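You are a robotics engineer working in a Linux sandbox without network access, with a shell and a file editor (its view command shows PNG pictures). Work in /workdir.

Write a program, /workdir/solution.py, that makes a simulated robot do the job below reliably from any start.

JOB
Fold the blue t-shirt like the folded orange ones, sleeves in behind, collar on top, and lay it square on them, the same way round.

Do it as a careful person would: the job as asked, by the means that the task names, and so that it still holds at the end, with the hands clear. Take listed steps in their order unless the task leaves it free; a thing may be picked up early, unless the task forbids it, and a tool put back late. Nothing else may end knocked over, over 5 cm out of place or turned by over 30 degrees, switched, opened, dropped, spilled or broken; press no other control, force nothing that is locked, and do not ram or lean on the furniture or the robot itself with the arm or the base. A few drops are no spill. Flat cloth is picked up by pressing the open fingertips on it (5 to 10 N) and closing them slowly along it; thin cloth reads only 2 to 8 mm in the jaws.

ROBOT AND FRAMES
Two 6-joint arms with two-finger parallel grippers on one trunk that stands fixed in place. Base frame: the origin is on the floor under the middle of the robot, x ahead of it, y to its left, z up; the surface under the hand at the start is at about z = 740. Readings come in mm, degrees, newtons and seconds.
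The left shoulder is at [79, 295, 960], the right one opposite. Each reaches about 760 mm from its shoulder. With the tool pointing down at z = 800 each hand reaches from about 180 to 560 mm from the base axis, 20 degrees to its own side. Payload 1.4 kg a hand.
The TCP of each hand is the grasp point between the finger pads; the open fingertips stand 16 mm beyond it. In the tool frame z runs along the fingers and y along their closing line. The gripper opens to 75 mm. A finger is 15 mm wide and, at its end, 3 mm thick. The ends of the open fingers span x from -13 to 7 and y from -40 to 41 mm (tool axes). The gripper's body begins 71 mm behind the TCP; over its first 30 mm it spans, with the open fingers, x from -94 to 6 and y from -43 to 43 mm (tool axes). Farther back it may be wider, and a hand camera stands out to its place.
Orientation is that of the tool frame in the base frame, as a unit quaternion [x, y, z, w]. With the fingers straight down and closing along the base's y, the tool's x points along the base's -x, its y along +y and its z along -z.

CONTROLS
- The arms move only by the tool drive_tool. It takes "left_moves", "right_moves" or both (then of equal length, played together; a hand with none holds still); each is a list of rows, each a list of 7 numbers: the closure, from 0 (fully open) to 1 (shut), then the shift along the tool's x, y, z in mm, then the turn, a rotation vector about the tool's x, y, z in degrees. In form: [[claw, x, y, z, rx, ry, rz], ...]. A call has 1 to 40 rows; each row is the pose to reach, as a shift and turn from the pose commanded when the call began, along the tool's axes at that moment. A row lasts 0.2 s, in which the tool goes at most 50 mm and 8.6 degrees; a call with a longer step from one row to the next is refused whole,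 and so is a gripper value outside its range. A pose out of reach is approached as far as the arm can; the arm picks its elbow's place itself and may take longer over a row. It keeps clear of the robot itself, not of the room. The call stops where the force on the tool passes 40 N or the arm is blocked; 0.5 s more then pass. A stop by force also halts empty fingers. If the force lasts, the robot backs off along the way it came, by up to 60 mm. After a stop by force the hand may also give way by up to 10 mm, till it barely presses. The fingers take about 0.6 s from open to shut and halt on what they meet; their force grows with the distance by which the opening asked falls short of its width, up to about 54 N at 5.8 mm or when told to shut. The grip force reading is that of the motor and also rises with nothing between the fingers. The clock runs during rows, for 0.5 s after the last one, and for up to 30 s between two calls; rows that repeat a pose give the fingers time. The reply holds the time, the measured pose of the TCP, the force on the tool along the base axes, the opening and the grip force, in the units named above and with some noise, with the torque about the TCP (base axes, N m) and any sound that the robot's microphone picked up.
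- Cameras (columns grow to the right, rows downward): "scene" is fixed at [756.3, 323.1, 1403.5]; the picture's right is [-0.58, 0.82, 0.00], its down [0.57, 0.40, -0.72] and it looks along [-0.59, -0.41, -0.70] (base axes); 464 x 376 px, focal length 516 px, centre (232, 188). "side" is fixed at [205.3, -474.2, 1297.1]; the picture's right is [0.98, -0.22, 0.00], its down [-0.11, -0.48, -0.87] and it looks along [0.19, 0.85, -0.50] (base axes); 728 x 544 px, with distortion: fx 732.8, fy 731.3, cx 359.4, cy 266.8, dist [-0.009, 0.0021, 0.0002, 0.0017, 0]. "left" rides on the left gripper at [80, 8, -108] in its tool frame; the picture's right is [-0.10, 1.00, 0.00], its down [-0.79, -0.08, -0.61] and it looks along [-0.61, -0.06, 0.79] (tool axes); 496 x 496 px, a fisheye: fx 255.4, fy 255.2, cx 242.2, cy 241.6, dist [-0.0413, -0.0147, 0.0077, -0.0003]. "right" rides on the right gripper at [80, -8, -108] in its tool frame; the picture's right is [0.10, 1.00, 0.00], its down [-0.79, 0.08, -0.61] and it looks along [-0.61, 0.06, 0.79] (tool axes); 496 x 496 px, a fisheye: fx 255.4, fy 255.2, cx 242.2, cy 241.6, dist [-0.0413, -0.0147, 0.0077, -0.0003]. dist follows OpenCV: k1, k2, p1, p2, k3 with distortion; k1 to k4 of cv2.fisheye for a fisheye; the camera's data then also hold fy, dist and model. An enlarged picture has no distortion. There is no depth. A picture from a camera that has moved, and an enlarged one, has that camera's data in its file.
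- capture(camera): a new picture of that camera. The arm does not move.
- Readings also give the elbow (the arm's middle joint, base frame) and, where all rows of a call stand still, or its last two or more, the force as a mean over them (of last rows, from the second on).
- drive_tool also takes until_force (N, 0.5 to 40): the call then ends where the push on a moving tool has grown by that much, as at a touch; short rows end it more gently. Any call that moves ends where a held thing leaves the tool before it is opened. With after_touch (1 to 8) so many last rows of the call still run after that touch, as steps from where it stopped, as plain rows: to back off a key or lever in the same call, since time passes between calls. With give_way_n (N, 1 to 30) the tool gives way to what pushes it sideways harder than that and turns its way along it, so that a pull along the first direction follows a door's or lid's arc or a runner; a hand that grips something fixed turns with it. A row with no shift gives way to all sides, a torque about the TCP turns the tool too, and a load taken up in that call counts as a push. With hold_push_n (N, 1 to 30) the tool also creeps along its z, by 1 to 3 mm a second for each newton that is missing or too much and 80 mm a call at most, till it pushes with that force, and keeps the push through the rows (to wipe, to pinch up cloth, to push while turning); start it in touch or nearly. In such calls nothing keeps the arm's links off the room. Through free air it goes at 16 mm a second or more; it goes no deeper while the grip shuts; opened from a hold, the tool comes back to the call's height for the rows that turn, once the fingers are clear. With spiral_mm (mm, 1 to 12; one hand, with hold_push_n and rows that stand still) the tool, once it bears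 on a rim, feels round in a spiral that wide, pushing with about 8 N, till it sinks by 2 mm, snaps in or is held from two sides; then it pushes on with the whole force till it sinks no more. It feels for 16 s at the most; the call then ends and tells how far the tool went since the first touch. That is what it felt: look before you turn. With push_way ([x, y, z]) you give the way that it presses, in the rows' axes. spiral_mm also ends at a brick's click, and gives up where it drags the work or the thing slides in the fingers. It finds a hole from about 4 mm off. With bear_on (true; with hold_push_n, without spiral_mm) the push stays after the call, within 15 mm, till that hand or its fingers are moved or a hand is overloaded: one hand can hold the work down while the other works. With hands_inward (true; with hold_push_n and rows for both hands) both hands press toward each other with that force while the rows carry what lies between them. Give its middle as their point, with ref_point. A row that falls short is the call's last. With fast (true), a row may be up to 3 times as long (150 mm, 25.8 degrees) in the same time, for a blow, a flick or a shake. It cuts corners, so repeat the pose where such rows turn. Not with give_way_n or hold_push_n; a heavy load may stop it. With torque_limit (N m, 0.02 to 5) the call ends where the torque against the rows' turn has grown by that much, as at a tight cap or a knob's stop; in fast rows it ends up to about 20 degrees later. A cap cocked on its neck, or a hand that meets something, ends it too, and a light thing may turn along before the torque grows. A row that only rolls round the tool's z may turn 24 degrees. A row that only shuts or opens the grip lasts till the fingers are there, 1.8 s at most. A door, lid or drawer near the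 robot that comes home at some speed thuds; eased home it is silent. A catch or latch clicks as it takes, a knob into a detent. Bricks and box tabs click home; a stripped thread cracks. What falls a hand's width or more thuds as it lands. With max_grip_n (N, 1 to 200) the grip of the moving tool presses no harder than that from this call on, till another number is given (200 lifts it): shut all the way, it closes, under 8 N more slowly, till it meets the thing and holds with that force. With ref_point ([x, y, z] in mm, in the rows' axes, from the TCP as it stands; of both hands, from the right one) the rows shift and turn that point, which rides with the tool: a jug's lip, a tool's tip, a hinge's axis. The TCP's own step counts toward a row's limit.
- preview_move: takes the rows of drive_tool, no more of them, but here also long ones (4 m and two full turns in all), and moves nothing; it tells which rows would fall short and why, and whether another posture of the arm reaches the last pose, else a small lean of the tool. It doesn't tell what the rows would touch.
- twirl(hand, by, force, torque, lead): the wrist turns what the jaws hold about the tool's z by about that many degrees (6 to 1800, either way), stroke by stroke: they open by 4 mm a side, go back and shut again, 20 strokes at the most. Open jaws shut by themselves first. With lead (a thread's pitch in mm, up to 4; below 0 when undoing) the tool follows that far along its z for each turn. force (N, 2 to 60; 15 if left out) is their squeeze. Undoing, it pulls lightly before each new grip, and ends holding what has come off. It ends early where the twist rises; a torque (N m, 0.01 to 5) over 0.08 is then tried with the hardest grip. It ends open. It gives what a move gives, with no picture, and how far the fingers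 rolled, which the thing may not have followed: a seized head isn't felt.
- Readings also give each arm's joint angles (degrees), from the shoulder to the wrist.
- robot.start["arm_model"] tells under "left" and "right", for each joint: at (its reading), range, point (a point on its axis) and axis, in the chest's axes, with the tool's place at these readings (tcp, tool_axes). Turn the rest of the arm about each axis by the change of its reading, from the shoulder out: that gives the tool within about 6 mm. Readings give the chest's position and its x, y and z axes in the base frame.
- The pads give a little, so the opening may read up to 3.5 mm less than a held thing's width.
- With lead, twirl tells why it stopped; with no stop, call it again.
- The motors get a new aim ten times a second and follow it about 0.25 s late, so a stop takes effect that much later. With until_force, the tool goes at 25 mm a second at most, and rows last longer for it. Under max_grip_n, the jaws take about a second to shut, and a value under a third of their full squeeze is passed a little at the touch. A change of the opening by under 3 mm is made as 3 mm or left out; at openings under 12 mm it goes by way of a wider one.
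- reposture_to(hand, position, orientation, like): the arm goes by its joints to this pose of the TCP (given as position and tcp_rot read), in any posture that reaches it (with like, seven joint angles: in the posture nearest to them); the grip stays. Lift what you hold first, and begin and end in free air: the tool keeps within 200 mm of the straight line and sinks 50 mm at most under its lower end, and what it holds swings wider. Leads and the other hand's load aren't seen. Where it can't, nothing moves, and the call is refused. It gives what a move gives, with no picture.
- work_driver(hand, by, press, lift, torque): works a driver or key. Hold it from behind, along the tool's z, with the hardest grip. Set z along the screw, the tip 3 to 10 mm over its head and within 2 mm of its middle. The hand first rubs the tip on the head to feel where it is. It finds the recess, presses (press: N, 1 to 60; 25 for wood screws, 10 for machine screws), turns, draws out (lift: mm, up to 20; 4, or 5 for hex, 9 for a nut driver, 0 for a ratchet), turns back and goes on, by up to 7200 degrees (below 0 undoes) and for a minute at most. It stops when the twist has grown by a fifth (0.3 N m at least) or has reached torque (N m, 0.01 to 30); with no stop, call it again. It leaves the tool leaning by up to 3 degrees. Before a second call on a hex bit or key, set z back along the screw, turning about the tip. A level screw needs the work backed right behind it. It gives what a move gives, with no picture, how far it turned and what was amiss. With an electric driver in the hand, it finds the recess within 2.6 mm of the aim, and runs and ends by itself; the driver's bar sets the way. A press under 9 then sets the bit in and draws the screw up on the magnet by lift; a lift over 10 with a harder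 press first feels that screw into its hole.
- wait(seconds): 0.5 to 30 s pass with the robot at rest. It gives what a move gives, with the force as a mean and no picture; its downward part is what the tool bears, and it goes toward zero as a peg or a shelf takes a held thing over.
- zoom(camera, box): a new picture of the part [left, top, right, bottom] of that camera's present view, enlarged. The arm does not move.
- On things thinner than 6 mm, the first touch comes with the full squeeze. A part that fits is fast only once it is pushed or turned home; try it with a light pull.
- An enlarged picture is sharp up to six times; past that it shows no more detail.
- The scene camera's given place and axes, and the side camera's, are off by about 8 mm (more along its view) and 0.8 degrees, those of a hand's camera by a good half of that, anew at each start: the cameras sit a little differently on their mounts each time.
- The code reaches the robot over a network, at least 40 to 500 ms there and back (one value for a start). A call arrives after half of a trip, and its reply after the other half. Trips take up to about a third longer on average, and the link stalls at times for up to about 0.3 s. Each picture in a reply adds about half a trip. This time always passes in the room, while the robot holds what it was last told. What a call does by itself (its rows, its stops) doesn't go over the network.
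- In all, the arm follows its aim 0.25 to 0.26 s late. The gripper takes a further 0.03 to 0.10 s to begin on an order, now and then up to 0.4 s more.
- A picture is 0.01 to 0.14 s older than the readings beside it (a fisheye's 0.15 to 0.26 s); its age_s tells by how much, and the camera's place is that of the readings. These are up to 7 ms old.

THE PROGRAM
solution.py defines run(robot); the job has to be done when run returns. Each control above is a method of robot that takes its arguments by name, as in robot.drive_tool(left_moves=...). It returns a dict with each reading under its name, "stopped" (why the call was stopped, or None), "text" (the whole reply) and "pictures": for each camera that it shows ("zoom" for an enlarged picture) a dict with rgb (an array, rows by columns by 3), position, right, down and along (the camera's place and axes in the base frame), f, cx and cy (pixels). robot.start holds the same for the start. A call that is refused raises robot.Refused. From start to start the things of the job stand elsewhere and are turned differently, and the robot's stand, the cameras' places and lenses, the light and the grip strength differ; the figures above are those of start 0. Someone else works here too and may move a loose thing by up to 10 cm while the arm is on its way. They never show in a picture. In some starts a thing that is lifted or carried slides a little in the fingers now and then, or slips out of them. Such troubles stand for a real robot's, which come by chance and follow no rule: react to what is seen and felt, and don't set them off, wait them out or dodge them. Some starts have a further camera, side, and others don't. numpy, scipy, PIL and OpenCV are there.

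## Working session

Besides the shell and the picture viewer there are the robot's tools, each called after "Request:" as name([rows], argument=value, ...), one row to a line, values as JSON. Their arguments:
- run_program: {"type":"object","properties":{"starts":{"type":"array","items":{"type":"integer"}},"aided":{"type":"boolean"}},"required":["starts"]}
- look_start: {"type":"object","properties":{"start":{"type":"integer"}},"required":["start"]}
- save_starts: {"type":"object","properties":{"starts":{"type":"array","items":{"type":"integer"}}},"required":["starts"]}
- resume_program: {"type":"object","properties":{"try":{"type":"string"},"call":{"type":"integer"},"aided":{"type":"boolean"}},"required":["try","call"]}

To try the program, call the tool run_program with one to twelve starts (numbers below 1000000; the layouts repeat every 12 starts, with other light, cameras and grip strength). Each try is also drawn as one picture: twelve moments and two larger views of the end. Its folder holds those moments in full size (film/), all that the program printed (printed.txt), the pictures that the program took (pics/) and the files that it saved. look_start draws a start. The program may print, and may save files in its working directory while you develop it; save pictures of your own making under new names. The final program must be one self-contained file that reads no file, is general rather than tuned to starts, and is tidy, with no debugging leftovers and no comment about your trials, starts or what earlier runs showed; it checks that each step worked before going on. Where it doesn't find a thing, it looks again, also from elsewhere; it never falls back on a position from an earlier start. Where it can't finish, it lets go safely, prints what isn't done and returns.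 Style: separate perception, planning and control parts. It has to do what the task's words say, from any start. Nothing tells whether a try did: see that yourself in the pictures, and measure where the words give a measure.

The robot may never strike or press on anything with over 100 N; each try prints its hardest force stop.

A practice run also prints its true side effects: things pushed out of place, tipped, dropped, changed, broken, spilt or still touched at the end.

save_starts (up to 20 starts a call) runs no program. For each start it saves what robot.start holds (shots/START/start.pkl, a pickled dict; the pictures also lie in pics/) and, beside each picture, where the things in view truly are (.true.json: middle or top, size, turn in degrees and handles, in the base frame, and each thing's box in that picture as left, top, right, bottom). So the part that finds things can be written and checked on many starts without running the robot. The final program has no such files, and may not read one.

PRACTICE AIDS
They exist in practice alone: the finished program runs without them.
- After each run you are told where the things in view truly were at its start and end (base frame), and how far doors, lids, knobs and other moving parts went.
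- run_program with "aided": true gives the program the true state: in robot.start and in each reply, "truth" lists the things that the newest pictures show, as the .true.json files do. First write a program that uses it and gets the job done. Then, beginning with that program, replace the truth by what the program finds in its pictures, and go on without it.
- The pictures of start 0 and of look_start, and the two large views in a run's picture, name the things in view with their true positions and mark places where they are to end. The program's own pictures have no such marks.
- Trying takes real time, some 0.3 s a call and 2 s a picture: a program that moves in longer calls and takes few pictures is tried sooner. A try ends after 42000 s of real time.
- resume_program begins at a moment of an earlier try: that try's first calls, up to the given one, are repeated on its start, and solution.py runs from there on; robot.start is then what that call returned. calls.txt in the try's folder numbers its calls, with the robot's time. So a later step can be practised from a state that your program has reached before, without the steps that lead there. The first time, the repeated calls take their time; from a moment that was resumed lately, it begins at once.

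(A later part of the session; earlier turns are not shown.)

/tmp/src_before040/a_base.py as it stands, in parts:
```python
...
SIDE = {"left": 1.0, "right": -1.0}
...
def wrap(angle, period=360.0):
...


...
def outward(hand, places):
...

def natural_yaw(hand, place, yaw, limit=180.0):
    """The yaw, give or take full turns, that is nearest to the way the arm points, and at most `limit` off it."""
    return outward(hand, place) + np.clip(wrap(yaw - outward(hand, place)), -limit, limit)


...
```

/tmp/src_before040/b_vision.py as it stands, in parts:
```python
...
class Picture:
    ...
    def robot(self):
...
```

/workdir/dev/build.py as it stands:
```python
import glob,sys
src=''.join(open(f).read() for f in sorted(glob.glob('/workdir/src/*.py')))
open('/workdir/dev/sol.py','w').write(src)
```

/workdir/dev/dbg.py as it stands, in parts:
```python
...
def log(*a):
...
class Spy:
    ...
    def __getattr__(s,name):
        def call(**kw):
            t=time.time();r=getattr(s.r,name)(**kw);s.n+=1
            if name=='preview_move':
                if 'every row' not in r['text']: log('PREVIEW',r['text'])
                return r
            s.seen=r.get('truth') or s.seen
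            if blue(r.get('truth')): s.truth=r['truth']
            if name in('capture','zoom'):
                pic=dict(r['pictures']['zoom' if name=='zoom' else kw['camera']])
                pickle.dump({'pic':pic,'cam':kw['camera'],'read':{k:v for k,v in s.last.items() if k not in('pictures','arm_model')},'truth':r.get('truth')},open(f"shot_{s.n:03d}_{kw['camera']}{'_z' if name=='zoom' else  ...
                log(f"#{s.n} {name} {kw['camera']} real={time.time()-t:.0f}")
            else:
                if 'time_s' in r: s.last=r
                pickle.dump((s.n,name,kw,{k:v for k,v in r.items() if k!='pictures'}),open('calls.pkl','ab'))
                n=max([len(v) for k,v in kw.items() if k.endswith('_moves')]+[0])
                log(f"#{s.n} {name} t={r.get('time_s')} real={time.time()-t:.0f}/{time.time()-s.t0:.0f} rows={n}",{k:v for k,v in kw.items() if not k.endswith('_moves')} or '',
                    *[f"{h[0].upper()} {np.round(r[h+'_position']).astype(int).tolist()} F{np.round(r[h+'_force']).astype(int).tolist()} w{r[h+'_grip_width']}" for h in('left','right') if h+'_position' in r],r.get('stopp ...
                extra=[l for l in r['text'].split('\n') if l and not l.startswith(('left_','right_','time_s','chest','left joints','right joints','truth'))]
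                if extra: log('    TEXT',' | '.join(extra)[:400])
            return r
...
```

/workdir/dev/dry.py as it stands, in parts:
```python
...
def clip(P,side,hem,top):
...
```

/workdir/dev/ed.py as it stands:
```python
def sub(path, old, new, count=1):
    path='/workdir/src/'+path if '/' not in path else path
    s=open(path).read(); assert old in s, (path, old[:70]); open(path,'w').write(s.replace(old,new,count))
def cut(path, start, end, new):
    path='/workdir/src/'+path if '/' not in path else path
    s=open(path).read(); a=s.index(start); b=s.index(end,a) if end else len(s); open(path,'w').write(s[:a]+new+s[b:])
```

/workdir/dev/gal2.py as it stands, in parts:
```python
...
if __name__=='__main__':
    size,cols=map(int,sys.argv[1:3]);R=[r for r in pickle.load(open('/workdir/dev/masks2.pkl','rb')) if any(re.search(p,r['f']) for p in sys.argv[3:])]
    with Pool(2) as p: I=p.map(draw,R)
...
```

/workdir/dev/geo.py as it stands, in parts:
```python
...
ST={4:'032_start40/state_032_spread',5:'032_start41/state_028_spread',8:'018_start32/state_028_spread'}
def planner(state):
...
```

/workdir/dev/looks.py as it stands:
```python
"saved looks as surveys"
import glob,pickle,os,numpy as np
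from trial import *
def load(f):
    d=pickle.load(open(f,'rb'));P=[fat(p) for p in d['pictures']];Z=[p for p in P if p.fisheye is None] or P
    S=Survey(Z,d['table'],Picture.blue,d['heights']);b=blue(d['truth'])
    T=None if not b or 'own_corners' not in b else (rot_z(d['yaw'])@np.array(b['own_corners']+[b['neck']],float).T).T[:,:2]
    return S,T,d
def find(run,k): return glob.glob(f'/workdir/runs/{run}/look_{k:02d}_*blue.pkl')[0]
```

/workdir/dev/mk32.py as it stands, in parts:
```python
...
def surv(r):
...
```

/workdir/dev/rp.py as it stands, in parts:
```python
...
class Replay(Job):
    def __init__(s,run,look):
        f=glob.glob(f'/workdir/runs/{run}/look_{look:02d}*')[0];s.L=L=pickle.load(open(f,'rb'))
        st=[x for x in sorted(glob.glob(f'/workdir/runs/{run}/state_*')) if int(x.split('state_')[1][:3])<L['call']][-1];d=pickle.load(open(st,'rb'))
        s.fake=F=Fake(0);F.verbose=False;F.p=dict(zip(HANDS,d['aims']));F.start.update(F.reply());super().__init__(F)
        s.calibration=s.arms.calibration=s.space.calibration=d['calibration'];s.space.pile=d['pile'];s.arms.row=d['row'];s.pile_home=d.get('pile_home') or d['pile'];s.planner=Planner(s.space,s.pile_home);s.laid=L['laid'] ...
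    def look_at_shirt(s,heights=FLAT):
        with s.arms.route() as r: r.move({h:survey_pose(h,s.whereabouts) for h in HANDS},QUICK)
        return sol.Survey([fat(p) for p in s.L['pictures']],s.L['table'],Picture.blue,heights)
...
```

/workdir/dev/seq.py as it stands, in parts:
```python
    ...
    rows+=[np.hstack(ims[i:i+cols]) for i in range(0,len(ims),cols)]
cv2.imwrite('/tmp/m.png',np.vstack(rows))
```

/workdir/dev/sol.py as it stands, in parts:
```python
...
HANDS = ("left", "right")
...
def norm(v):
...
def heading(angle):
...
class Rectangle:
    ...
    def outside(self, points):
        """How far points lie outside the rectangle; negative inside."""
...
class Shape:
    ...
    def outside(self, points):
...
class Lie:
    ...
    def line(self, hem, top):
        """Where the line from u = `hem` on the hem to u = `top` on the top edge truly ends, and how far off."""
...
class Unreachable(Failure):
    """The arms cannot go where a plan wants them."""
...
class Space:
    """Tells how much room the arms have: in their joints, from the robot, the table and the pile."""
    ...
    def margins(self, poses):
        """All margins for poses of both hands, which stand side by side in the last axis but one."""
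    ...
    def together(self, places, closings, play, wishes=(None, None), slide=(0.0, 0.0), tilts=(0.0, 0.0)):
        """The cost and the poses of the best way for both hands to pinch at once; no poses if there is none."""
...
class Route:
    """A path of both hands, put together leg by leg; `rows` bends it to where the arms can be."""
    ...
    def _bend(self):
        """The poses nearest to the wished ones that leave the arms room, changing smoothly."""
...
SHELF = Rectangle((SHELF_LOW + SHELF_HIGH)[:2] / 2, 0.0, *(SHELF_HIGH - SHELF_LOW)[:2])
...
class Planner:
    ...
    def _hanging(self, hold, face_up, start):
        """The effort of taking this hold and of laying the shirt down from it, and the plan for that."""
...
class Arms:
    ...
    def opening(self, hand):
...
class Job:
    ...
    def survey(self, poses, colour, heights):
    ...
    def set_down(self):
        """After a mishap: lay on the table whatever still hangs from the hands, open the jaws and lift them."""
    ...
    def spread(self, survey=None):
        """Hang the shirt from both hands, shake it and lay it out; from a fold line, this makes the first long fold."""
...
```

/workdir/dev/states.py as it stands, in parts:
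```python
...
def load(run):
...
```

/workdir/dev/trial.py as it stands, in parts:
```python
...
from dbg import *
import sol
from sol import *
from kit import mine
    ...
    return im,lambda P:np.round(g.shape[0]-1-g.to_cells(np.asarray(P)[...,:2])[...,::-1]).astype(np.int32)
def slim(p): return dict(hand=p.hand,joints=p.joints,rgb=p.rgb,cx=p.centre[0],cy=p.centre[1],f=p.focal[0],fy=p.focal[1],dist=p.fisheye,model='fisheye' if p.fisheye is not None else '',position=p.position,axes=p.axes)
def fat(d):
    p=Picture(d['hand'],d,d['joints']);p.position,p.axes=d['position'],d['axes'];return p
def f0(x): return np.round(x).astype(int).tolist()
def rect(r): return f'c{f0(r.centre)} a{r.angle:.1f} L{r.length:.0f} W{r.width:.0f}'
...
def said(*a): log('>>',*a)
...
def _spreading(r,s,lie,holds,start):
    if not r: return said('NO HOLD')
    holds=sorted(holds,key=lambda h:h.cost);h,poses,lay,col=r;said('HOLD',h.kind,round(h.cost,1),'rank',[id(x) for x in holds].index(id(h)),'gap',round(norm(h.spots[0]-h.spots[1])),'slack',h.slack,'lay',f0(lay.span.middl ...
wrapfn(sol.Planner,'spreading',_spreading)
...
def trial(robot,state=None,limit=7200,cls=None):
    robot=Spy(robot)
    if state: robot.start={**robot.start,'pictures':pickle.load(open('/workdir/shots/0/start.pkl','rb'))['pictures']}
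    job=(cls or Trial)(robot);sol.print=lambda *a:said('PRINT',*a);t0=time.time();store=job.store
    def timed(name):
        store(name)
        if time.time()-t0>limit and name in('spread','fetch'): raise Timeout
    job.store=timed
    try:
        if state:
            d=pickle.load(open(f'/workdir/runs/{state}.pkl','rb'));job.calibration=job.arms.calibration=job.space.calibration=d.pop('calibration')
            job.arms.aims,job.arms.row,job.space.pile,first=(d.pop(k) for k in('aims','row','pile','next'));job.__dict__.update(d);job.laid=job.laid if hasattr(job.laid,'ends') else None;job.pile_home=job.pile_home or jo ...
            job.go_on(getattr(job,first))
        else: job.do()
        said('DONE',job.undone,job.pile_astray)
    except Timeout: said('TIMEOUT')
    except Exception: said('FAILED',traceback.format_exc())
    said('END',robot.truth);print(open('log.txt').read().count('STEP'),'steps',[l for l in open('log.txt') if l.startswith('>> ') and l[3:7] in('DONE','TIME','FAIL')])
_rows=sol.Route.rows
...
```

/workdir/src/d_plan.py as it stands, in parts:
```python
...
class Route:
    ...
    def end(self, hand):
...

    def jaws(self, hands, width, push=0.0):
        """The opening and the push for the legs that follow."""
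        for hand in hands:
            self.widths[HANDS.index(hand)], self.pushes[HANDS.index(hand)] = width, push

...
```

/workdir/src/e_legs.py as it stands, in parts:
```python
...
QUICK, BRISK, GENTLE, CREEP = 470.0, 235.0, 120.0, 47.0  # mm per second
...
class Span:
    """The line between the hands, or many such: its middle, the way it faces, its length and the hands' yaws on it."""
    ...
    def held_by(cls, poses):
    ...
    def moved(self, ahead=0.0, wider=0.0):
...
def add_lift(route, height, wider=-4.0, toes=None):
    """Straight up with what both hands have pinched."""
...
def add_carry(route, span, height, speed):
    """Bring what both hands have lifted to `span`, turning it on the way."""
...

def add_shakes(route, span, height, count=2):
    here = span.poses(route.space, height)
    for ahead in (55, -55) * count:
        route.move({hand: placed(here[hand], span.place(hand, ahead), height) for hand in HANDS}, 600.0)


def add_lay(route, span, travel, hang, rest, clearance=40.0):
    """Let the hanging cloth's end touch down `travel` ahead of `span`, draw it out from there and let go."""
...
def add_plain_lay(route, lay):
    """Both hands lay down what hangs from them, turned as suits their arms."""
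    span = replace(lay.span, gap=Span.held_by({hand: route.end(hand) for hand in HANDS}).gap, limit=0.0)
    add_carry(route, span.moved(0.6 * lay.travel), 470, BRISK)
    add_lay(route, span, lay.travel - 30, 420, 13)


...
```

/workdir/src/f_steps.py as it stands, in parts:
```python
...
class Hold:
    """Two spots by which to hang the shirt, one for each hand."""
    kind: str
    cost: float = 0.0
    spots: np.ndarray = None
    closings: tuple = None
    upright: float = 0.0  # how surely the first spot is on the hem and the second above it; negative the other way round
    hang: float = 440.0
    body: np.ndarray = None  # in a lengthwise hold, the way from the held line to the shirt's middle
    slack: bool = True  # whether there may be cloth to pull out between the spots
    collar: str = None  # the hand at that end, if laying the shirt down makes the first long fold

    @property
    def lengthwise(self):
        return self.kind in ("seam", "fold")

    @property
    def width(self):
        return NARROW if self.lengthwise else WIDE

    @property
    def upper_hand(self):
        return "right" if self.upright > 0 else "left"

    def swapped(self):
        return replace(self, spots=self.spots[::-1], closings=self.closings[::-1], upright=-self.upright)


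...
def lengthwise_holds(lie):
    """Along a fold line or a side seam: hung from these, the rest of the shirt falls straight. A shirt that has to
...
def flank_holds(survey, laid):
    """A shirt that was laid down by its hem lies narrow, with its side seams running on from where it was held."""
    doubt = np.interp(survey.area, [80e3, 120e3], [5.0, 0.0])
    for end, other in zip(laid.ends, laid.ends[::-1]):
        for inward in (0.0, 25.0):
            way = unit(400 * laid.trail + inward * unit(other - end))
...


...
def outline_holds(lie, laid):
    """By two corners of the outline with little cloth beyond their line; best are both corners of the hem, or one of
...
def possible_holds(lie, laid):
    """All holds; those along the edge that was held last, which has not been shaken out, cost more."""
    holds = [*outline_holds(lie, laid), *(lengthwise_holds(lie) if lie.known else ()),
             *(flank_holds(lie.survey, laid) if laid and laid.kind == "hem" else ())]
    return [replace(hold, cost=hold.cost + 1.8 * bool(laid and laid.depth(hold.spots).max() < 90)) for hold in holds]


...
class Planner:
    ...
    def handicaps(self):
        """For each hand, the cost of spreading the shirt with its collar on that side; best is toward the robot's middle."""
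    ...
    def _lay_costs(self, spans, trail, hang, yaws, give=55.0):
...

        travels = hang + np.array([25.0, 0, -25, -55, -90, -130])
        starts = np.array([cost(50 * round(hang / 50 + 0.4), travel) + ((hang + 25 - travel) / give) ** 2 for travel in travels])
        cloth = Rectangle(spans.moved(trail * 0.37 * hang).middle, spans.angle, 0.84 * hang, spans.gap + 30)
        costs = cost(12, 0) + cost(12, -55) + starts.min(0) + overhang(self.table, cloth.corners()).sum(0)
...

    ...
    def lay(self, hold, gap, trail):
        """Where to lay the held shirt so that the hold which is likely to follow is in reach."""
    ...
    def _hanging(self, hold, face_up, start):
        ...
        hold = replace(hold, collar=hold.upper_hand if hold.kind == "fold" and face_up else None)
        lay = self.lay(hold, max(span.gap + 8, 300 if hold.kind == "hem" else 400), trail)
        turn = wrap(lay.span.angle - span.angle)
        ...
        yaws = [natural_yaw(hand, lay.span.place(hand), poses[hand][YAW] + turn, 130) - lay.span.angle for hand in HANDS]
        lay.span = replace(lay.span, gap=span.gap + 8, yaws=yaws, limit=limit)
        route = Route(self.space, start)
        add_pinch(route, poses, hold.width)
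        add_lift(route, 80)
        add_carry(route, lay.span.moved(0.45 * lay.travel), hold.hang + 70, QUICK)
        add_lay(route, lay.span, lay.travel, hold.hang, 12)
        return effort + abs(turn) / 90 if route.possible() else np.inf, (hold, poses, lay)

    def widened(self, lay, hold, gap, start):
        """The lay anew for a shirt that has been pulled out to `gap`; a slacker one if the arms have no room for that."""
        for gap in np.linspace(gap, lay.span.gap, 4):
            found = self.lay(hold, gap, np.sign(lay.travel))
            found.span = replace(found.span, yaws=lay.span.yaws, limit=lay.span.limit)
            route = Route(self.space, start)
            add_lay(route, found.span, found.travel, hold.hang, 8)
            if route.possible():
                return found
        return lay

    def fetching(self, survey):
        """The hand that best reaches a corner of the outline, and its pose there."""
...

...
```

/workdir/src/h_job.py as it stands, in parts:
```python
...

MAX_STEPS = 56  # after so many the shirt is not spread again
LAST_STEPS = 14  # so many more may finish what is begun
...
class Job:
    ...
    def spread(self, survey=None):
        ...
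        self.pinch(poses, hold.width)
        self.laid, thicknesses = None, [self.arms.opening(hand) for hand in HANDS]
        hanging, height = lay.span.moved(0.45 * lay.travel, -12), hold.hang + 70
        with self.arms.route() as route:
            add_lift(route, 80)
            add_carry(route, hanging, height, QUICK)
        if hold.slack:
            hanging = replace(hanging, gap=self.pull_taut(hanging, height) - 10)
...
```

```bash
cd /workdir/dev; cat > /tmp/e.py <<'EOF'
from ed import *
sub('f_steps.py','''    holds = [*outline_holds(lie, laid), *(lengthwise_holds(lie) if lie.known else ()),
             *(flank_holds(lie.survey, laid) if laid and laid.kind == "hem" else ())]
''','''    holds = list(outline_holds(lie, laid))
    if laid and laid.kind == "hem":
        holds += flank_holds(lie.survey, laid)
    elif lie.known:
        holds += lengthwise_holds(lie)
''')
sub('h_job.py','MAX_STEPS = 56','MAX_STEPS = 66')
cut('/workdir/dev/dbg.py',"                pic=dict(r['pictures']","                log(f\"#{s.n} {name} {kw['camera']}",'')
sub('/workdir/dev/trial.py','joints=p.joints,rgb=p.rgb,','joints=p.joints,rgb=cv2.imencode(".jpg",np.clip(p.rgb,0,255).astype(np.uint8),[cv2.IMWRITE_JPEG_QUALITY,96,cv2.IMWRITE_JPEG_SAMPLING_FACTOR,cv2.IMWRITE_JPEG_SAMPLING_FACTOR_444])[1],')
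sub('/workdir/dev/trial.py',"def fat(d):\n","def fat(d):\n    if d['rgb'].ndim<3: d={**d,'rgb':cv2.imdecode(d['rgb'],1)}\n")
sub('/workdir/dev/trial.py',"h,poses,lay,col=r;said('HOLD',h.kind,round(h.cost,1),'rank',[id(x) for x in holds].index(id(h)),","h,poses,lay=r;col=h.collar;said('HOLD',h.kind,round(h.cost,1),'rank',[x.cost for x in holds].index(h.cost),'up',round(float(h.upright),1),np.round(list(s.handicaps.values()),1),")
sub('/workdir/dev/trial.py',"if time.time()-t0>limit and name in","if time.time()-t0>limit*(1 if len(glob.glob(os.getcwd().split('_start')[0]+'_start*/done.txt'))<10 else .7) and name in")
sub('/workdir/dev/trial.py',"    said('END',robot.truth);","    open('done.txt','w');said('END',robot.truth);")
sub('/workdir/dev/trial.py',"import sol\n","import sol,glob\n")
sub('/workdir/dev/rp.py',"s.whereabouts=d['whereabouts']\n","s.whereabouts=d['whereabouts']\n        if s.laid and (not hasattr(s.laid,'kind') or os.environ.get('KIND')): s.laid.kind=os.environ.get('KIND','outline')\n")
EOF
PYTHONPATH=. python3 /tmp/e.py && python3 build.py; grep -n 'rgb' ../src/b_vision.py | head; export OMP_NUM_THREADS=1
(KIND=hem python3 rp.py 033_start60 11; python3 rp.py 032_start41 2 ) 2>&1 | cut -c1-260 &
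(ls ../runs/038_start8[12]/look*; python3 rp.py 033_start63 6;  ) 2>&1 | cut -c1-260; wait
```

```text
12:        self.rgb = np.asarray(data["rgb"])
17:        self.colour = cv2.GaussianBlur(self.rgb.astype(np.float32), (0, 0), 0.8) + 2.0
52:        pixels, size = self.project(points), min(self.rgb.shape[:2]) - 1
156:    size = np.array(picture.rgb.shape[1::-1])
../runs/038_start81/look_01_start_orange.pkl
../runs/038_start81/look_11_stack_orange.pkl
../runs/038_start81/look_13_stack_orange.pkl
../runs/038_start81/look_14_inspect_blue.pkl
../runs/038_start81/look_15_restore_blue.pkl
../runs/038_start81/look_16_restore_blue.pkl
../runs/038_start82/look_01_start_orange.pkl
../runs/038_start82/look_18_stack_orange.pkl
../runs/038_start82/look_19_inspect_blue.pkl
../runs/038_start82/look_20_restore_blue.pkl
   lie score 350 origin [342, 176] angle 81 wings 0.58 0.0 face False
   HOLD outline 6.2 rank 0 up -0.0 [4.5 0. ] gap 451 slack True lay [320, 140] -5.0 350 4.4 None | first [('outline', 6.2), ('outline', 6.2), ('outline', 6.3), ('outline', 6.4), ('outline', 6.6)]
   pinch [304, 387, 740, 85, 0, 0] [327, -63, 740, 103, 0, 0]
spread 27 s
   lie score 339 origin [449, -20] angle 350 wings 0.18 0.81 face False
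   HOLD outline 5.9 rank 5 up -0.0 [4.5 0. ] gap 287 slack True lay [300, 160] -5.0 385 3.0 None | first [('seam', 1.5), ('seam', 2.0), ('seam', 2.0), ('seam', 2.1), ('outline', 4.4)]
   pinch [612, 152, 740, 19, 25, 0] [555, -129, 740, 80, 15, 0]
spread 33 s
   shove Dragger(hand='right', tilt=45, ahead=0, cost=3.5) c[639, -13] a31.1 L244 W223
spread 17 s
```

```bash
cd /workdir/dev; export OMP_NUM_THREADS=1; cat > /tmp/g.py <<'EOF'
import sys;sys.path.insert(0,'/workdir/dev')
from clr import *
P,d=planner(ST[0]);sp=Space(P.space.calibration)
ys=np.arange(-200,281,40);print('       ',*['%4d'%y for y in ys])
for play in(40,60):
 for x in (290,340):
  for a in(15,0,-15,-30):
    print(play,x,'%3d'%a,*['%4.1f'%sp.together(np.array([[x,y],[x,y]+335*heading(a)]),[a+90]*2,play)[0] for y in ys])
EOF
python3 /tmp/g.py
```

```text
        -200 -160 -120  -80  -40    0   40   80  120  160  200  240  280
40 290  15  2.1  2.1  2.1  1.8  1.8  3.4  inf  inf  inf  inf  inf  inf  inf
40 290   0  2.0  1.3  1.1  1.0  0.9  1.1  1.3  inf  inf  inf  inf  inf  inf
40 290 -15  1.4  0.9  0.6  0.6  0.6  0.7  0.8  0.9  1.2  1.6  inf  inf  inf
40 290 -30  0.8  0.5  0.2  0.3  0.3  0.3  0.4  0.6  0.7  0.9  1.2  1.4  inf
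40 340  15  2.8  2.8  3.1  inf  inf  inf  inf  inf  inf  inf  inf  inf  inf
40 340   0  2.1  2.2  1.9  1.6  1.6  inf  inf  inf  inf  inf  inf  inf  inf
40 340 -15  1.5  1.3  1.1  0.8  0.9  1.0  1.3  1.6  inf  inf  inf  inf  inf
40 340 -30  1.2  0.9  0.8  0.6  0.6  0.7  0.8  0.9  1.0  1.3  1.7  inf  inf
60 290  15  1.9  1.9  1.7  1.4  1.4  2.6  inf  inf  inf  inf  inf  inf  inf
60 290   0  1.7  1.1  1.0  0.9  0.8  1.0  1.2  inf  inf  inf  inf  inf  inf
60 290 -15  1.2  0.8  0.5  0.6  0.6  0.7  0.8  0.9  1.1  1.3  inf  inf  inf
60 290 -30  0.8  0.5  0.2  0.2  0.2  0.2  0.4  0.6  0.7  0.9  1.1  1.2  1.5
60 340  15  2.3  2.3  2.6  inf  inf  inf  inf  inf  inf  inf  inf  inf  inf
60 340   0  2.0  1.8  1.5  1.4  1.4  inf  inf  inf  inf  inf  inf  inf  inf
60 340 -15  1.5  1.3  1.0  0.8  0.9  0.9  1.2  1.3  inf  inf  inf  inf  inf
60 340 -30  1.1  0.9  0.7  0.6  0.6  0.7  0.7  0.9  1.0  1.2  1.3  inf  inf
```

```bash
cd /workdir/dev; export OMP_NUM_THREADS=1; cat > /tmp/g.py <<'EOF'
import sys;sys.path.insert(0,'/workdir/dev')
import os;os.environ['KIND']='hem'
from rp import *
for run,k in (('033_start60',11),('032_start59',7),('033_start63',7),('033_start71',15)):
  J=Replay(run,k);S=J.look_at_shirt();print(rect(J.space.pile))
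  for h in flank_holds(S,J.laid):
    print(f0(h.spots),round(J.space.together(h.spots,h.closings,40)[0],1),[round(J.planner._hanging(h,f,J.arms.row)[0],1) for f in(True,False)])
EOF
python3 /tmp/g.py
```

```text
c[535, -315] a-1.7 L239 W210
[[275, 144], [604, 144]] inf [inf, inf]
[[275, 145], [609, 124]] inf [inf, inf]
[[288, -144], [574, -144]] 1.0 [np.float64(3.8), inf]
[[297, -144], [606, -125]] 1.2 [np.float64(4.0), inf]
c[552, -279] a-19.0 L239 W210
[[271, 225], [591, 197]] inf [inf, inf]
[[274, 227], [603, 177]] inf [inf, inf]
[[267, -59], [586, -87]] 1.3 [np.float64(4.0), inf]
[[267, -60], [614, -69]] 1.4 [np.float64(4.2), inf]
c[421, -333] a-4.1 L244 W215
[[268, 142], [632, 142]] inf [inf, inf]
[[271, 144], [649, 120]] inf [inf, inf]
[[255, -142], [620, -142]] 2.0 [np.float64(6.5), np.float64(4.8)]
[[253, -145], [630, -121]] 3.2 [np.float64(7.7), np.float64(6.1)]
c[555, -275] a-19.8 L239 W209
[[264, 219], [581, 191]] inf [inf, inf]
[[263, 222], [580, 174]] inf [inf, inf]
[[256, -52], [564, -79]] 1.5 [np.float64(4.2), inf]
[[258, -54], [585, -62]] 1.4 [np.float64(4.1), inf]
```

```bash
cd /workdir/dev; export OMP_NUM_THREADS=1; cat > /tmp/g.py <<'EOF'
import sys;sys.path.insert(0,'/workdir/dev')
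import os;os.environ['KIND']='hem'
from rp import *
def possible(s):
    least,P=s._bend();m=s.space.margins(P);m[~np.array(s.slack).any((1,2))]=9;k,j=np.unravel_index(m.argmin(),m.shape)
    print(f"   point {k}/{len(P)} {[h+n for h in 'LR' for n in ('1','2','3','4','5','6','body','below')][j] if j<16 else 'arms'} {least:.1f} {f0(P[k])} to {f0(P[-1])}");return least>.5
sol.Route.possible=possible
for run,k in (('033_start60',11),('032_start59',7),('033_start63',7),('033_start71',15)):
  J=Replay(run,k);S=J.look_at_shirt();print(rect(J.space.pile))
  for h in list(flank_holds(S,J.laid))[2:3]:
    for f in (True,False):
        c,p=J.planner._hanging(h,f,J.arms.row);print(f0(h.spots),round(c,1),p and (f0(p[2].span.middle),p[2].span.angle,p[2].travel,round(p[2].cost,1),f0(p[2].span.yaws),[f0(x) for x in p[1].values()]))
EOF
python3 /tmp/g.py
```

```text
c[535, -315] a-1.7 L239 W210
   point 16/75 arms 4.2 [[288, -144, 785, 20, -2, -1], [574, -144, 785, 20, 28, 0]] to [[245, 207, 842, -70, 0, 0], [245, -87, 842, -63, 0, 0]]
[[288, -144], [574, -144]] 3.8 ([300, 60], np.float64(0.0), np.float64(418.0), np.float64(0.0), [-70, -70], [[288, -144, 740, 20, 0, 0], [574, -144, 740, 20, 25, 0]])
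   point 59/87 L4 -24.2 [[140, 407, 1178, 114, 30, -42], [140, 113, 1178, -25, -11, 46]] to [[530, 398, 842, 101, 0, 0], [528, 75, 842, -69, -22, 19]]
[[288, -144], [574, -144]] inf ([520, 260], np.float64(0.0), np.float64(-418.0), np.float64(0.0), [100, -92], [[288, -144, 740, -170, 5, 0], [574, -144, 740, -10, 45, 0]])
c[552, -279] a-19.0 L239 W210
   point 12/85 R3 4.5 [[256, 61, 870, -162, 16, -1], [585, -87, 890, 5, 27, 0]] to [[245, 284, 842, 101, 0, 0], [245, -44, 842, -58, -1, 0]]
[[267, -59], [586, -87]] 4.0 ([300, 120], np.float64(0.0), np.float64(418.0), np.float64(0.0), [110, -80], [[267, -59, 740, -165, 20, 0], [586, -87, 740, 5, 25, 0]])
   point 62/88 L4 -27.9 [[102, 424, 1143, 122, 18, -45], [102, 96, 1143, -32, -19, 60]] to [[527, 412, 842, 111, -1, -1], [527, 59, 842, -70, -20, 17]]
[[267, -59], [586, -87]] inf ([520, 260], np.float64(0.0), np.float64(-418.0), np.float64(0.0), [110, -80], [[267, -59, 740, -165, 20, 0], [586, -87, 740, 5, 25, 0]])
c[421, -333] a-4.1 L244 W215
   point 20/86 arms 5.0 [[255, -142, 770, -180, 12, 3], [620, -142, 770, 20, 48, 1]] to [[245, 226, 842, 88, 0, 0], [245, -147, 842, -70, 0, 0]]
[[255, -142], [620, -142]] 6.5 ([300, 40], np.float64(0.0), np.float64(418.0), np.float64(0.0), [90, -70], [[255, -142, 740, -180, 15, 0], [620, -142, 740, 20, 45, 0]])
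   point 82/87 L3 2.3 [[631, 361, 752, 118, -16, -4], [599, -11, 752, -91, -22, 9]] to [[571, 355, 842, 99, -5, -2], [537, -46, 843, -87, 0, 6]]
[[255, -142], [620, -142]] 4.8 ([560, 180], np.float64(-5.0), np.float64(-418.0), np.float64(0.2), [90, -70], [[255, -142, 740, -180, 15, 0], [620, -142, 740, 20, 45, 0]])
c[555, -275] a-19.8 L239 W209
   point 12/86 R3 4.7 [[246, 68, 870, -161, 20, -1], [563, -79, 890, 5, 24, 1]] to [[245, 278, 842, 100, 0, 0], [245, -39, 842, -58, -1, 0]]
[[256, -52], [564, -79]] 4.2 ([300, 120], np.float64(0.0), np.float64(418.0), np.float64(0.0), [110, -80], [[256, -52, 740, -165, 25, 0], [564, -79, 740, 5, 20, 0]])
   point 84/88 R3 -39.7 [[575, 398, 782, 110, 0, 0], [575, 82, 782, -65, -14, 16]] to [[531, 390, 842, 110, 0, 0], [527, 46, 842, -65, -14, 16]]
[[256, -52], [564, -79]] inf ([520, 240], np.float64(0.0), np.float64(-418.0), np.float64(0.0), [110, -80], [[256, -52, 740, -165, 25, 0], [564, -79, 740, 5, 20, 0]])
```

```bash
cd /workdir/dev; export OMP_NUM_THREADS=1; cat > /tmp/e.py <<'EOF'
from ed import *
sub('f_steps.py','lay = self.lay(hold, max(span.gap + 8, 300 if hold.kind == "hem" else 400), trail)','lay = self.lay(hold, max(span.gap + 8, hold.slack * (300 if hold.kind == "hem" else 400)), trail)')
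sub('f_steps.py','lay.span = replace(lay.span, gap=span.gap + 8, yaws=yaws, limit=limit)','lay.span = replace(lay.span, yaws=yaws, limit=limit)')
sub('f_steps.py','''        add_lift(route, 80)
        add_carry(route, lay.span.moved(0.45 * lay.travel), hold.hang + 70, QUICK)
''','''        add_hanging(route, lay, hold.hang + 70)
''')
cut('f_steps.py','    def widened','    def fetching','''    def widened(self, lay, hold, gap, start):
        """The lay anew for a shirt that has been pulled out to `gap`; a slacker one if the arms have no room for that."""
        for slack, limit in itertools.product((0, 20, 50), (lay.span.limit, lay.span.limit / 2)):
            found = self.lay(hold, gap - slack, np.sign(lay.travel))
            found.span = replace(found.span, yaws=lay.span.yaws, limit=limit)
            route = Route(self.space, start)
            add_lay(route, found.span, found.travel, hold.hang, 8)
            if route.possible():
                break
        return found

''')
sub('e_legs.py','def add_shakes','''def add_hanging(route, lay, height):
    """Lift the pinched shirt till it hangs free over the middle of its lay; returns the span there."""
    add_lift(route, 80)
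    span = replace(lay.span.moved(0.45 * lay.travel), gap=route.gap)
    add_carry(route, span, height, QUICK)
    return span


def add_shakes''')
sub('e_legs.py','gap=Span.held_by({hand: route.end(hand) for hand in HANDS}).gap, limit=0.0','gap=route.gap, limit=0.0')
sub('d_plan.py','    def jaws(self','''    @property
    def gap(self):
        return norm(self.end("left")[:3] - self.end("right")[:3])

    def jaws(self''')
sub('h_job.py','''        self.laid, thicknesses = None, [self.arms.opening(hand) for hand in HANDS]
        hanging, height = lay.span.moved(0.45 * lay.travel, -12), hold.hang + 70
        with self.arms.route() as route:
            add_lift(route, 80)
            add_carry(route, hanging, height, QUICK)
''','''        self.laid, thicknesses, height = None, [self.arms.opening(hand) for hand in HANDS], hold.hang + 70
        with self.arms.route() as route:
            hanging = add_hanging(route, lay, height)
''')
EOF
PYTHONPATH=. python3 /tmp/e.py && python3 build.py; python3 /tmp/g.py | grep -v point | cut -c1-120; cat dry2.py; cat exp_t.py
```

```text
c[535, -315] a-1.7 L239 W210
[[288, -144], [574, -144]] 3.8 ([300, 60], np.float64(0.0), np.float64(418.0), np.float64(0.0), [-70, -70], [[288, -144,
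[[288, -144], [574, -144]] 4.2 ([520, 260], np.float64(0.0), np.float64(-418.0), np.float64(0.0), [100, -92], [[288, -14
c[552, -279] a-19.0 L239 W210
[[267, -59], [586, -87]] 4.0 ([300, 120], np.float64(0.0), np.float64(418.0), np.float64(0.0), [110, -80], [[267, -59, 7
[[267, -59], [586, -87]] 4.0 ([520, 260], np.float64(0.0), np.float64(-418.0), np.float64(0.0), [110, -80], [[267, -59, 
c[421, -333] a-4.1 L244 W215
[[255, -142], [620, -142]] 6.5 ([300, 40], np.float64(0.0), np.float64(418.0), np.float64(0.0), [90, -70], [[255, -142, 
[[255, -142], [620, -142]] 4.8 ([560, 180], np.float64(-5.0), np.float64(-418.0), np.float64(0.2), [90, -70], [[255, -14
c[555, -275] a-19.8 L239 W209
[[256, -52], [564, -79]] 4.2 ([300, 120], np.float64(0.0), np.float64(418.0), np.float64(0.0), [110, -80], [[256, -52, 7
[[256, -52], [564, -79]] inf ([520, 240], np.float64(0.0), np.float64(-418.0), np.float64(0.0), [110, -80], [[256, -52, 
"""dry run of the end game from a saved strip"""
import sys;sys.path.insert(0,'/workdir/dev')
from dry import *
import trial
class Dry2(Job):
    def __init__(s,state,look):
        d=pickle.load(open(f'/workdir/runs/{state}.pkl','rb'));s.fake=Fake(0);s.fake.verbose=False;s.fake.p=dict(zip(HANDS,d['aims']));s.fake.start.update(s.fake.reply())
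        s.calibration=d['calibration'];s.arms=Arms(s.fake,s.calibration);s.space=s.arms.space;s.space.pile=d['pile'];s.arms.row=d['row'];s.laid=s.stacked=None;s.steps=s.lays=0;s.tried=[];s.pushed=False;s.random=np.random.default_rng(0);s.undone='x';s.pile_home=s.space.pile=replace(s.space.pile,length=244,width=213);s.planner=Planner(s.space,s.pile_home);s.shapes=[];s.marks=[];s.whereabouts=d['whereabouts']
        s.fake.reply0=s.fake.reply;s.fake.reply=lambda:{**s.fake.reply0(),**{h+'_grip_width':5. if s.closed[h] else 60. for h in HANDS}};s.closed={h:False for h in HANDS}
        dr=s.fake.drive_tool
        def drive(**kw):
            for h in HANDS: s.closed[h]=kw[h+'_moves'][-1][0]>.95
            return dr(**kw)
        s.fake.drive_tool=drive
        L=pickle.load(open(f'/workdir/runs/{look}.pkl','rb'));S=Survey([trial.fat(p) for p in L['pictures']],L['table'],Picture.blue,FOLDED);s.box=replace(S.box(S.print_centre-S.centre),length=470,width=188);print('strip',trial.rect(s.box))
        P=s.planner;pl=Planner.packet_lay
        def packet_lay(*a): s.pl=r=pl(*a);print('   packet',r.span.middle,r.span.angle,r.travel,round(r.cost,1),np.array(r.span.yaws));return r
        Planner.packet_lay=packet_lay
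    def look_at_pile(s,p): s.go(s.overlook(p));s.planner=Planner(s.space,s.pile_home)
    def go(s,poses):
        with s.arms.route() as r: r.move({h:poses.get(h,survey_pose(h,s.whereabouts)) for h in HANDS},QUICK)
    def look_at_shirt(s,heights=FLAT):
        if heights==STACKED: s.box=s.space.pile
        s.go(s.overlook(s.whereabouts) if heights==STACKED else {});P=s.box.corners();s.shapes.append(P)
        return synth2(P,s.box.point(s.box.length/2-170,0))
    def spread(s,survey=None): print('   REJECTED');raise SystemExit
    def pinch(s,poses,*a):
        s.marks+=[p[:2] for p in poses.values()];print('      pinch',*[np.round(p[[0,1,3,4]]) for p in poses.values()]);super().pinch(poses,*a)
    def halve(s):
        r=super().halve()
        if r==s.stack: s.box=Rectangle(s.pl.span.moved(FOLDED_LENGTH/2-GRIP).middle,s.pl.span.angle,241,210)
        return r
    def shove(s,t): print('   shove',t.pusher,trial.rect(t.end));super().shove(t)
    def tow(s,t):
        super().tow(t);(a,_,w0),(b,_,w1)=t.stops[0],t.stops[-1];R=rot_z(w1-w0)[:2,:2];s.box=replace(s.box,centre=b+R@(s.box.centre-a),angle=s.box.angle+w1-w0)
        print('   tow',t.hand,a,round(w0),'->',b,round(w1));s.marks+=[p for p,_,_ in t.stops]
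    def set_down(s): print('   SET DOWN');traceback.print_exc(limit=-4);raise SystemExit
if __name__=='__main__':
    import glob
    st=sys.argv[1];last=lambda p:sorted(glob.glob(f'/workdir/runs/{st}/{p}'))[0][14:-4]
    t=time.time();J=Dry2(last('state_*halve*'),last('look_*halve*'))
    try: J.go_on(J.halve)
    except SystemExit: pass
    print('  time',round(time.time()-t),'sim',round(J.fake.t))
from exp_m1 import *
def show(s,tag): said('POSE',tag,[f0(s.arms.pose(h)) for h in HANDS],[s.arms.opening(h) for h in HANDS],round(norm(s.arms.pose('left')[:3]-s.arms.pose('right')[:3])))
class T(Trial):
    def spread(s,*a): raise Timeout
    def fetch(s,*a): raise Timeout
    tolerance=1.3
def force(skews,sense):
    old=sol.across_pinch
    def new(space,span,scoop=False):
        if scoop: return old(space,span,scoop)
        c=span.angle+np.array(skews)*[1,-1];r=space.together([span.place(h) for h in HANDS],c,1,c-1+np.array(sense));return r
    sol.across_pinch=new
class T1(T):
    def stack(s): s.store('stack');s.step='stack';S=s.look_at_shirt(FOLDED);sol.packet_flaw(S,S.frame(S.centre-S.print_centre),s.space.pile)
if __name__=='__main__':
    import dry2,trial;said=trial.said=print
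    if sys.argv[1:]: force(*eval(sys.argv[1]))
    J=dry2.Dry2('029_start35/state_137_halve','031_start35/look_10_halve_blue');J.box=replace(J.box,width=199);J.go_on(J.halve)
```

```bash
cd /workdir/dev; export OMP_NUM_THREADS=1; python3 /tmp/g.py | tail -2 | cut -c1-220
```

```text
   point 63/87 L4 -18.0 [[129, 440, 1116, 128, 24, -57], [129, 40, 1116, -26, -11, 38]] to [[523, 426, 842, 112, -2, -1], [512, -4, 844, -87, 3, 3]]
[[256, -52], [564, -79]] inf ([520, 240], np.float64(0.0), np.float64(-418.0), np.float64(0.0), [110, -80], [[256, -52, 740, -165, 25, 0], [564, -79, 740, 5, 20, 0]])
```

```bash
cd /workdir/dev; export OMP_NUM_THREADS=1; cat > /tmp/e.py <<'EOF'
from ed import *
sub('f_steps.py','''((hang + 25 - travel) / give) ** 2 for travel in travels])''','''((hang + 25 - travel) / give) ** 2
                           + (np.maximum(10 - SHELF.outside(spans.moved(trail * travel).middle), 0) / 60) ** 2 for travel in travels])''')
EOF
PYTHONPATH=. python3 /tmp/e.py && python3 build.py; (python3 /tmp/g.py | grep -v point | cut -c1-120) & 
cat > /tmp/g2.py <<'EOF'
import sys;sys.path.insert(0,'/workdir/dev')
from rp import *
import pickle
# find SS states and replay them, then a forced mid-air failure
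for run,k in (('033_start60',10),('032_start59',6)):
    J=Replay(run,k);J.spread()
old=sol.add_lay;n=[0]
def bad(route,*a):
    if a[3] in(8,13) and route.wish[0][0][2]>1100 and len(route.legs)==0 and n[0]>=0:
        n[0]+=1
        if n[0]==2: raise Unreachable('forced')
    old(route,*a)
sol.add_lay=bad
try: J.spread()
except Unreachable as e: print(e);J.set_down();print(J.arms.row)
EOF
python3 /tmp/g2.py 2>&1 | cut -c1-250; wait
```

```text
c[535, -315] a-1.7 L239 W210
[[288, -144], [574, -144]] 3.8 ([300, 60], np.float64(0.0), np.float64(418.0), np.float64(0.0), [-70, -70], [[288, -144,
[[288, -144], [574, -144]] inf ([560, 100], np.float64(-15.0), np.float64(-418.0), np.float64(0.1), [100, -90], [[288, -
c[552, -279] a-19.0 L239 W210
[[267, -59], [586, -87]] 4.0 ([300, 120], np.float64(0.0), np.float64(418.0), np.float64(0.0), [110, -80], [[267, -59, 7
[[267, -59], [586, -87]] 4.2 ([560, 100], np.float64(-15.0), np.float64(-418.0), np.float64(0.1), [110, -80], [[267, -59
c[421, -333] a-4.1 L244 W215
[[255, -142], [620, -142]] 6.5 ([300, 40], np.float64(0.0), np.float64(418.0), np.float64(0.0), [90, -70], [[255, -142, 
[[255, -142], [620, -142]] 4.8 ([580, 160], np.float64(-5.0), np.float64(-393.0), np.float64(0.2), [90, -70], [[255, -14
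c[555, -275] a-19.8 L239 W209
[[256, -52], [564, -79]] 4.2 ([300, 120], np.float64(0.0), np.float64(418.0), np.float64(0.0), [110, -80], [[256, -52, 7
[[256, -52], [564, -79]] 4.3 ([580, 160], np.float64(-5.0), np.float64(-418.0), np.float64(0.0), [110, -80], [[256, -52,
   lie score 397 origin [267, 43] angle 174 wings 0.52 0.43 face False
   HOLD outline 5.1 rank 0 up -0.0 [4.5 0. ] gap 284 slack True lay [300, 160] -5.0 385 3.0 None | first [('outline', 5.1), ('outline', 5.8), ('outline', 6.3), ('outline', 6.4), ('outline', 6.7)]
   pinch [496, 163, 740, 29, 0, 0] [459, -119, 740, 100, 0, 0]
   lie score 149 origin [341, 113] angle 266 wings 0.0 0.59 face False
   HOLD hem 4.0 rank 0 up -0.0 [4.5 0. ] gap 288 slack True lay [300, 100] -5.0 385 4.2 None | first [('hem', 4.0), ('outline', 4.6), ('outline', 4.8), ('outline', 6.4), ('outline', 6.9)]
   pinch [504, 317, 740, 32, 0, 0] [489, 30, 740, -13, 20, 0]
   lie score 155 origin [341, 114] angle 266 wings 0.0 0.59 face False
   HOLD outline 4.8 rank 0 up -0.0 [4.5 0. ] gap 288 slack True lay [300, 160] -5.0 385 2.5 None | first [('outline', 4.8), ('outline', 5.8), ('outline', 5.8), ('outline', 5.9), ('outline', 6.2)]
   pinch [504, 317, 740, 32, 0, 0] [489, 30, 740, -13, 20, 0]
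forced
Row(poses=array([[258. , 311.1, 870. ,   1.4,  -1.5,   0. ],
       [232.4,  18.5, 870. ,  54.1,  -0. ,   0. ]]), widths=array([40., 40.]), pushes=array([0., 0.]))
```

```bash
cd /workdir/dev; export OMP_NUM_THREADS=1; (python3 /tmp/g.py | sed -n 4p | cut -c1-220) & cat > /tmp/g3.py <<'EOF'
import sys,re;sys.path.insert(0,'/workdir/dev')
from mk32 import *
size=230
def draw(r):
    r['laid'].kind='hem'
    S=surv(r);k=size/760;im=np.full((size,size,3),255,np.uint8)
    Q=lambda P:np.round(size/2-k*(np.asarray(P)-S.centre)[...,::-1]).astype(np.int32)
    cv2.fillPoly(im,[Q(S.outline)],(240,200,160))
    if r['T'] is not None:
      for p,n in zip(r['T'],'HhsSN'): cv2.putText(im,n,tuple((Q(p)+[-4,4]).tolist()),0,.4,(0,0,0),1)
    for h in flank_holds(S,r['laid']): cv2.line(im,*map(tuple,Q(h.spots).tolist()),(0,150,0),1)
    cv2.putText(im,f"g{r['laid'].gap:.0f} a{S.area/1000:.0f}",(2,12),0,.42,(0,0,0),1)
    return im
R=sorted([r for r in pickle.load(open('/workdir/dev/masks2.pkl','rb')) if r['laid'] and hasattr(r['laid'],'ends') and 200<r['laid'].gap<385 and r['S']['area']>100e3],key=lambda r:-r['S']['area'])[:21];I=[draw(r) for r in R]
while len(I)%7: I.append(0*I[0])
cv2.imwrite('/tmp/m.png',np.vstack([np.hstack(I[i:i+7]) for i in range(0,len(I),7)]))
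EOF
python3 /tmp/g3.py; wait
```

```text
   point 67/118 R4 -71.9 [[287, 357, 1184, 98, 26, -33], [195, 14, 1184, 88, -32, -124]] to [[605, 281, 842, 93, -7, -13], [508, -128, 842, -82, -3, 1]]
```

View /tmp/m.png

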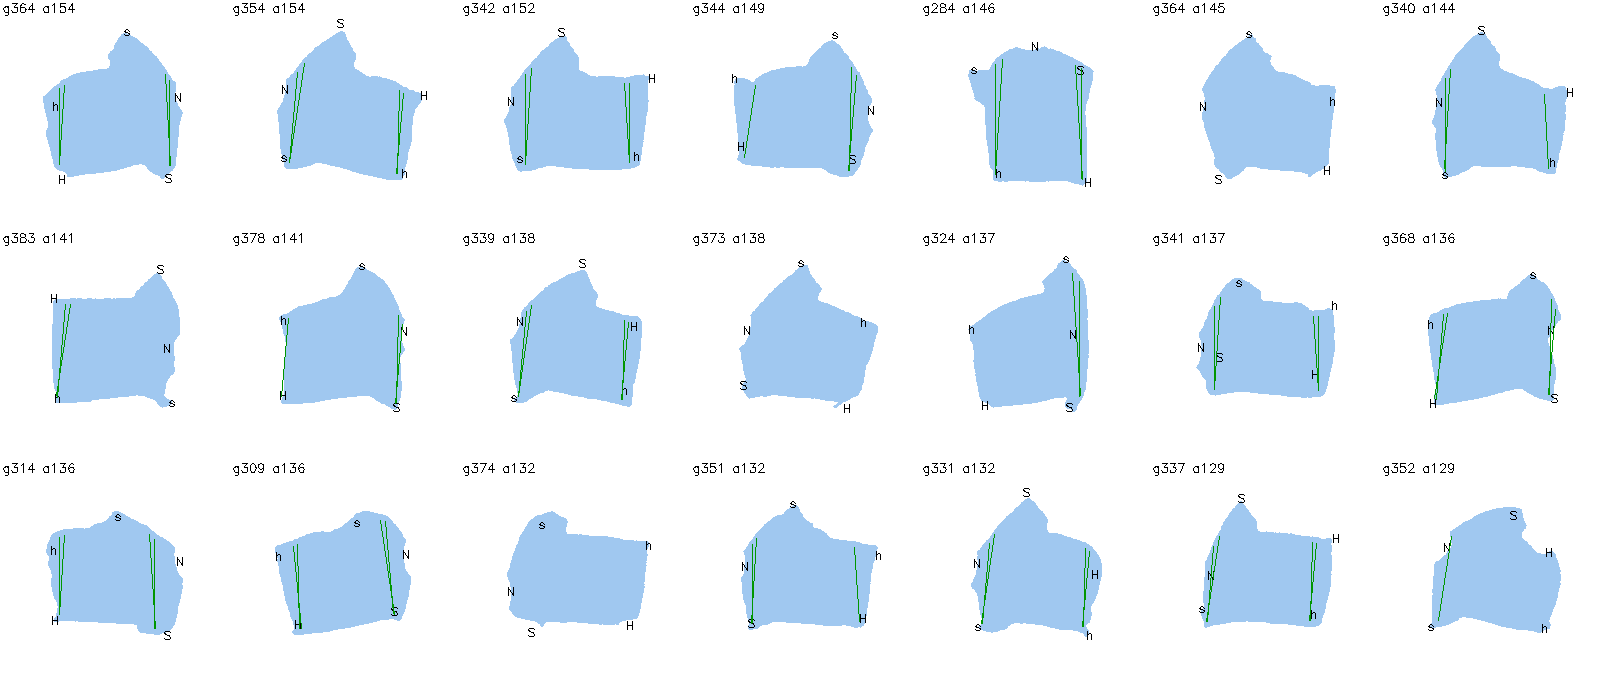

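```bash
cd /workdir/dev; export OMP_NUM_THREADS=1; cat > /tmp/e.py <<'EOF'
from ed import *
sub('f_steps.py','''    if laid and laid.kind == "hem":
''','''    if laid and lie.survey.area > 105e3 and (laid.kind == "hem" or laid.kind == "outline" and laid.gap < 303):
''')
sub('f_steps.py','[80e3, 120e3], [5.0, 0.0]','[105e3, 125e3], [1.5, 0.0]')
sub('a_base.py','''    return outward(hand, place) + np.clip(wrap(yaw - outward(hand, place)), -limit, limit)''','''    out = outward(hand, place)
    usual = -SIDE[hand] * np.minimum(-SIDE[hand] * out, 45.0)
    return np.clip(usual + wrap(yaw - usual), out - limit, out + limit)''')
sub('a_base.py','that is nearest to the way the arm points, and at most `limit` off it','that suits the way the arm points, and is at most `limit` off it')
EOF
PYTHONPATH=. python3 /tmp/e.py && python3 build.py; (python3 /tmp/g.py | grep -v point | cut -c1-120) & python3 exp_t.py 2>&1 | tail -22 | cut -c1-200; wait
```

```text
c[535, -315] a-1.7 L239 W210
[[288, -144], [574, -144]] 3.8 ([300, 60], np.float64(0.0), np.float64(418.0), np.float64(0.0), [-70, -70], [[288, -144,
[[288, -144], [574, -144]] 4.3 ([560, 100], np.float64(-15.0), np.float64(-418.0), np.float64(0.1), [100, -90], [[288, -
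c[552, -279] a-19.0 L239 W210
[[267, -59], [586, -87]] 4.0 ([300, 120], np.float64(0.0), np.float64(418.0), np.float64(0.0), [110, -80], [[267, -59, 7
[[267, -59], [586, -87]] 4.2 ([560, 100], np.float64(-15.0), np.float64(-418.0), np.float64(0.1), [110, -80], [[267, -59
c[421, -333] a-4.1 L244 W215
[[255, -142], [620, -142]] 6.5 ([300, 40], np.float64(0.0), np.float64(418.0), np.float64(0.0), [90, -70], [[255, -142, 
[[255, -142], [620, -142]] 4.8 ([580, 160], np.float64(-5.0), np.float64(-393.0), np.float64(0.2), [90, -70], [[255, -14
c[555, -275] a-19.8 L239 W209
[[256, -52], [564, -79]] 4.2 ([300, 120], np.float64(0.0), np.float64(418.0), np.float64(0.0), [110, -80], [[256, -52, 7
[[256, -52], [564, -79]] 4.3 ([580, 160], np.float64(-5.0), np.float64(-418.0), np.float64(0.0), [110, -80], [[256, -52,
packet_flaw 0.73 w [212, 212, 212, 212, 212] bounds [[-121, -106], [121, 106]] out 1 fill 1.01 print [-50, 0] crease 0
      pinch [340. 369. -85.  20.] [315. 227.  65.  40.]
pile lay [437, 33] -7 195 217
lay start [[669, 103, 998, -81, 25, 42], [646, -91, 998, 69, 40, -28]] held [20, 30] toes [0, 1] skews [16, 14] end [[449, 129, 796, -81, 20, 0], [425, -64, 796, 69, 30, 0]]
box c[528, 22] a-7.3 L244 W212 ragged 1 -1
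frame c[528, 22] a-7.3 L245 W212
packet_flaw 0.14 w [213, 213, 214, 214, 213] bounds [[-123, -107], [122, 107]] out 1 fill 1.01 print [-48, 0] crease 0
stack_flaw 0.07 w [213, 213, 214, 213, 213] bounds [[-123, -107], [123, 107]] out 2 fill 1.0 print [-48, 0] crease 0
box c[528, 22] a-7.3 L244 W212 ragged 1 -1
frame c[528, 22] a-7.3 L245 W212
   shove Pusher(hand='left', width=0, tilt=-12, lean=22, cost=1.5) c[502, -95] a-17.9 L244 W213
box c[503, -95] a-17.8 L243 W214 ragged 1 -1
frame c[503, -95] a-17.8 L244 W214
   shove Pusher(hand='left', width=0, tilt=-12, lean=10, cost=1.0) c[478, -212] a-6.6 L244 W213
box c[478, -212] a-6.3 L244 W214 ragged 1 -1
frame c[478, -212] a-6.3 L245 W214
   shove Pusher(hand='right', width=75.0, tilt=-8, lean=0, cost=0.4) c[506, -374] a1.5 L244 W213
box c[506, -374] a1.8 L245 W213 ragged 1 -1
frame c[506, -374] a1.8 L246 W213
   shove Pusher(hand='right', width=75.0, tilt=-14, lean=0, cost=0.0) c[541, -276] a-17.0 L244 W213
box c[541, -276] a-17.3 L243 W212 ragged 0 -1
frame c[541, -276] a-17.3 L244 W212
```

```bash
cd /workdir; cat > solution.py <<'EOF'
import sys; sys.path.insert(0,'/workdir/dev')
def run(robot):
    import trial; trial.trial(robot,limit=9500)
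EOF
cp -r src /tmp/src040; cp dev/sol.py dev/sol040.py
```

```text
(no output)
```

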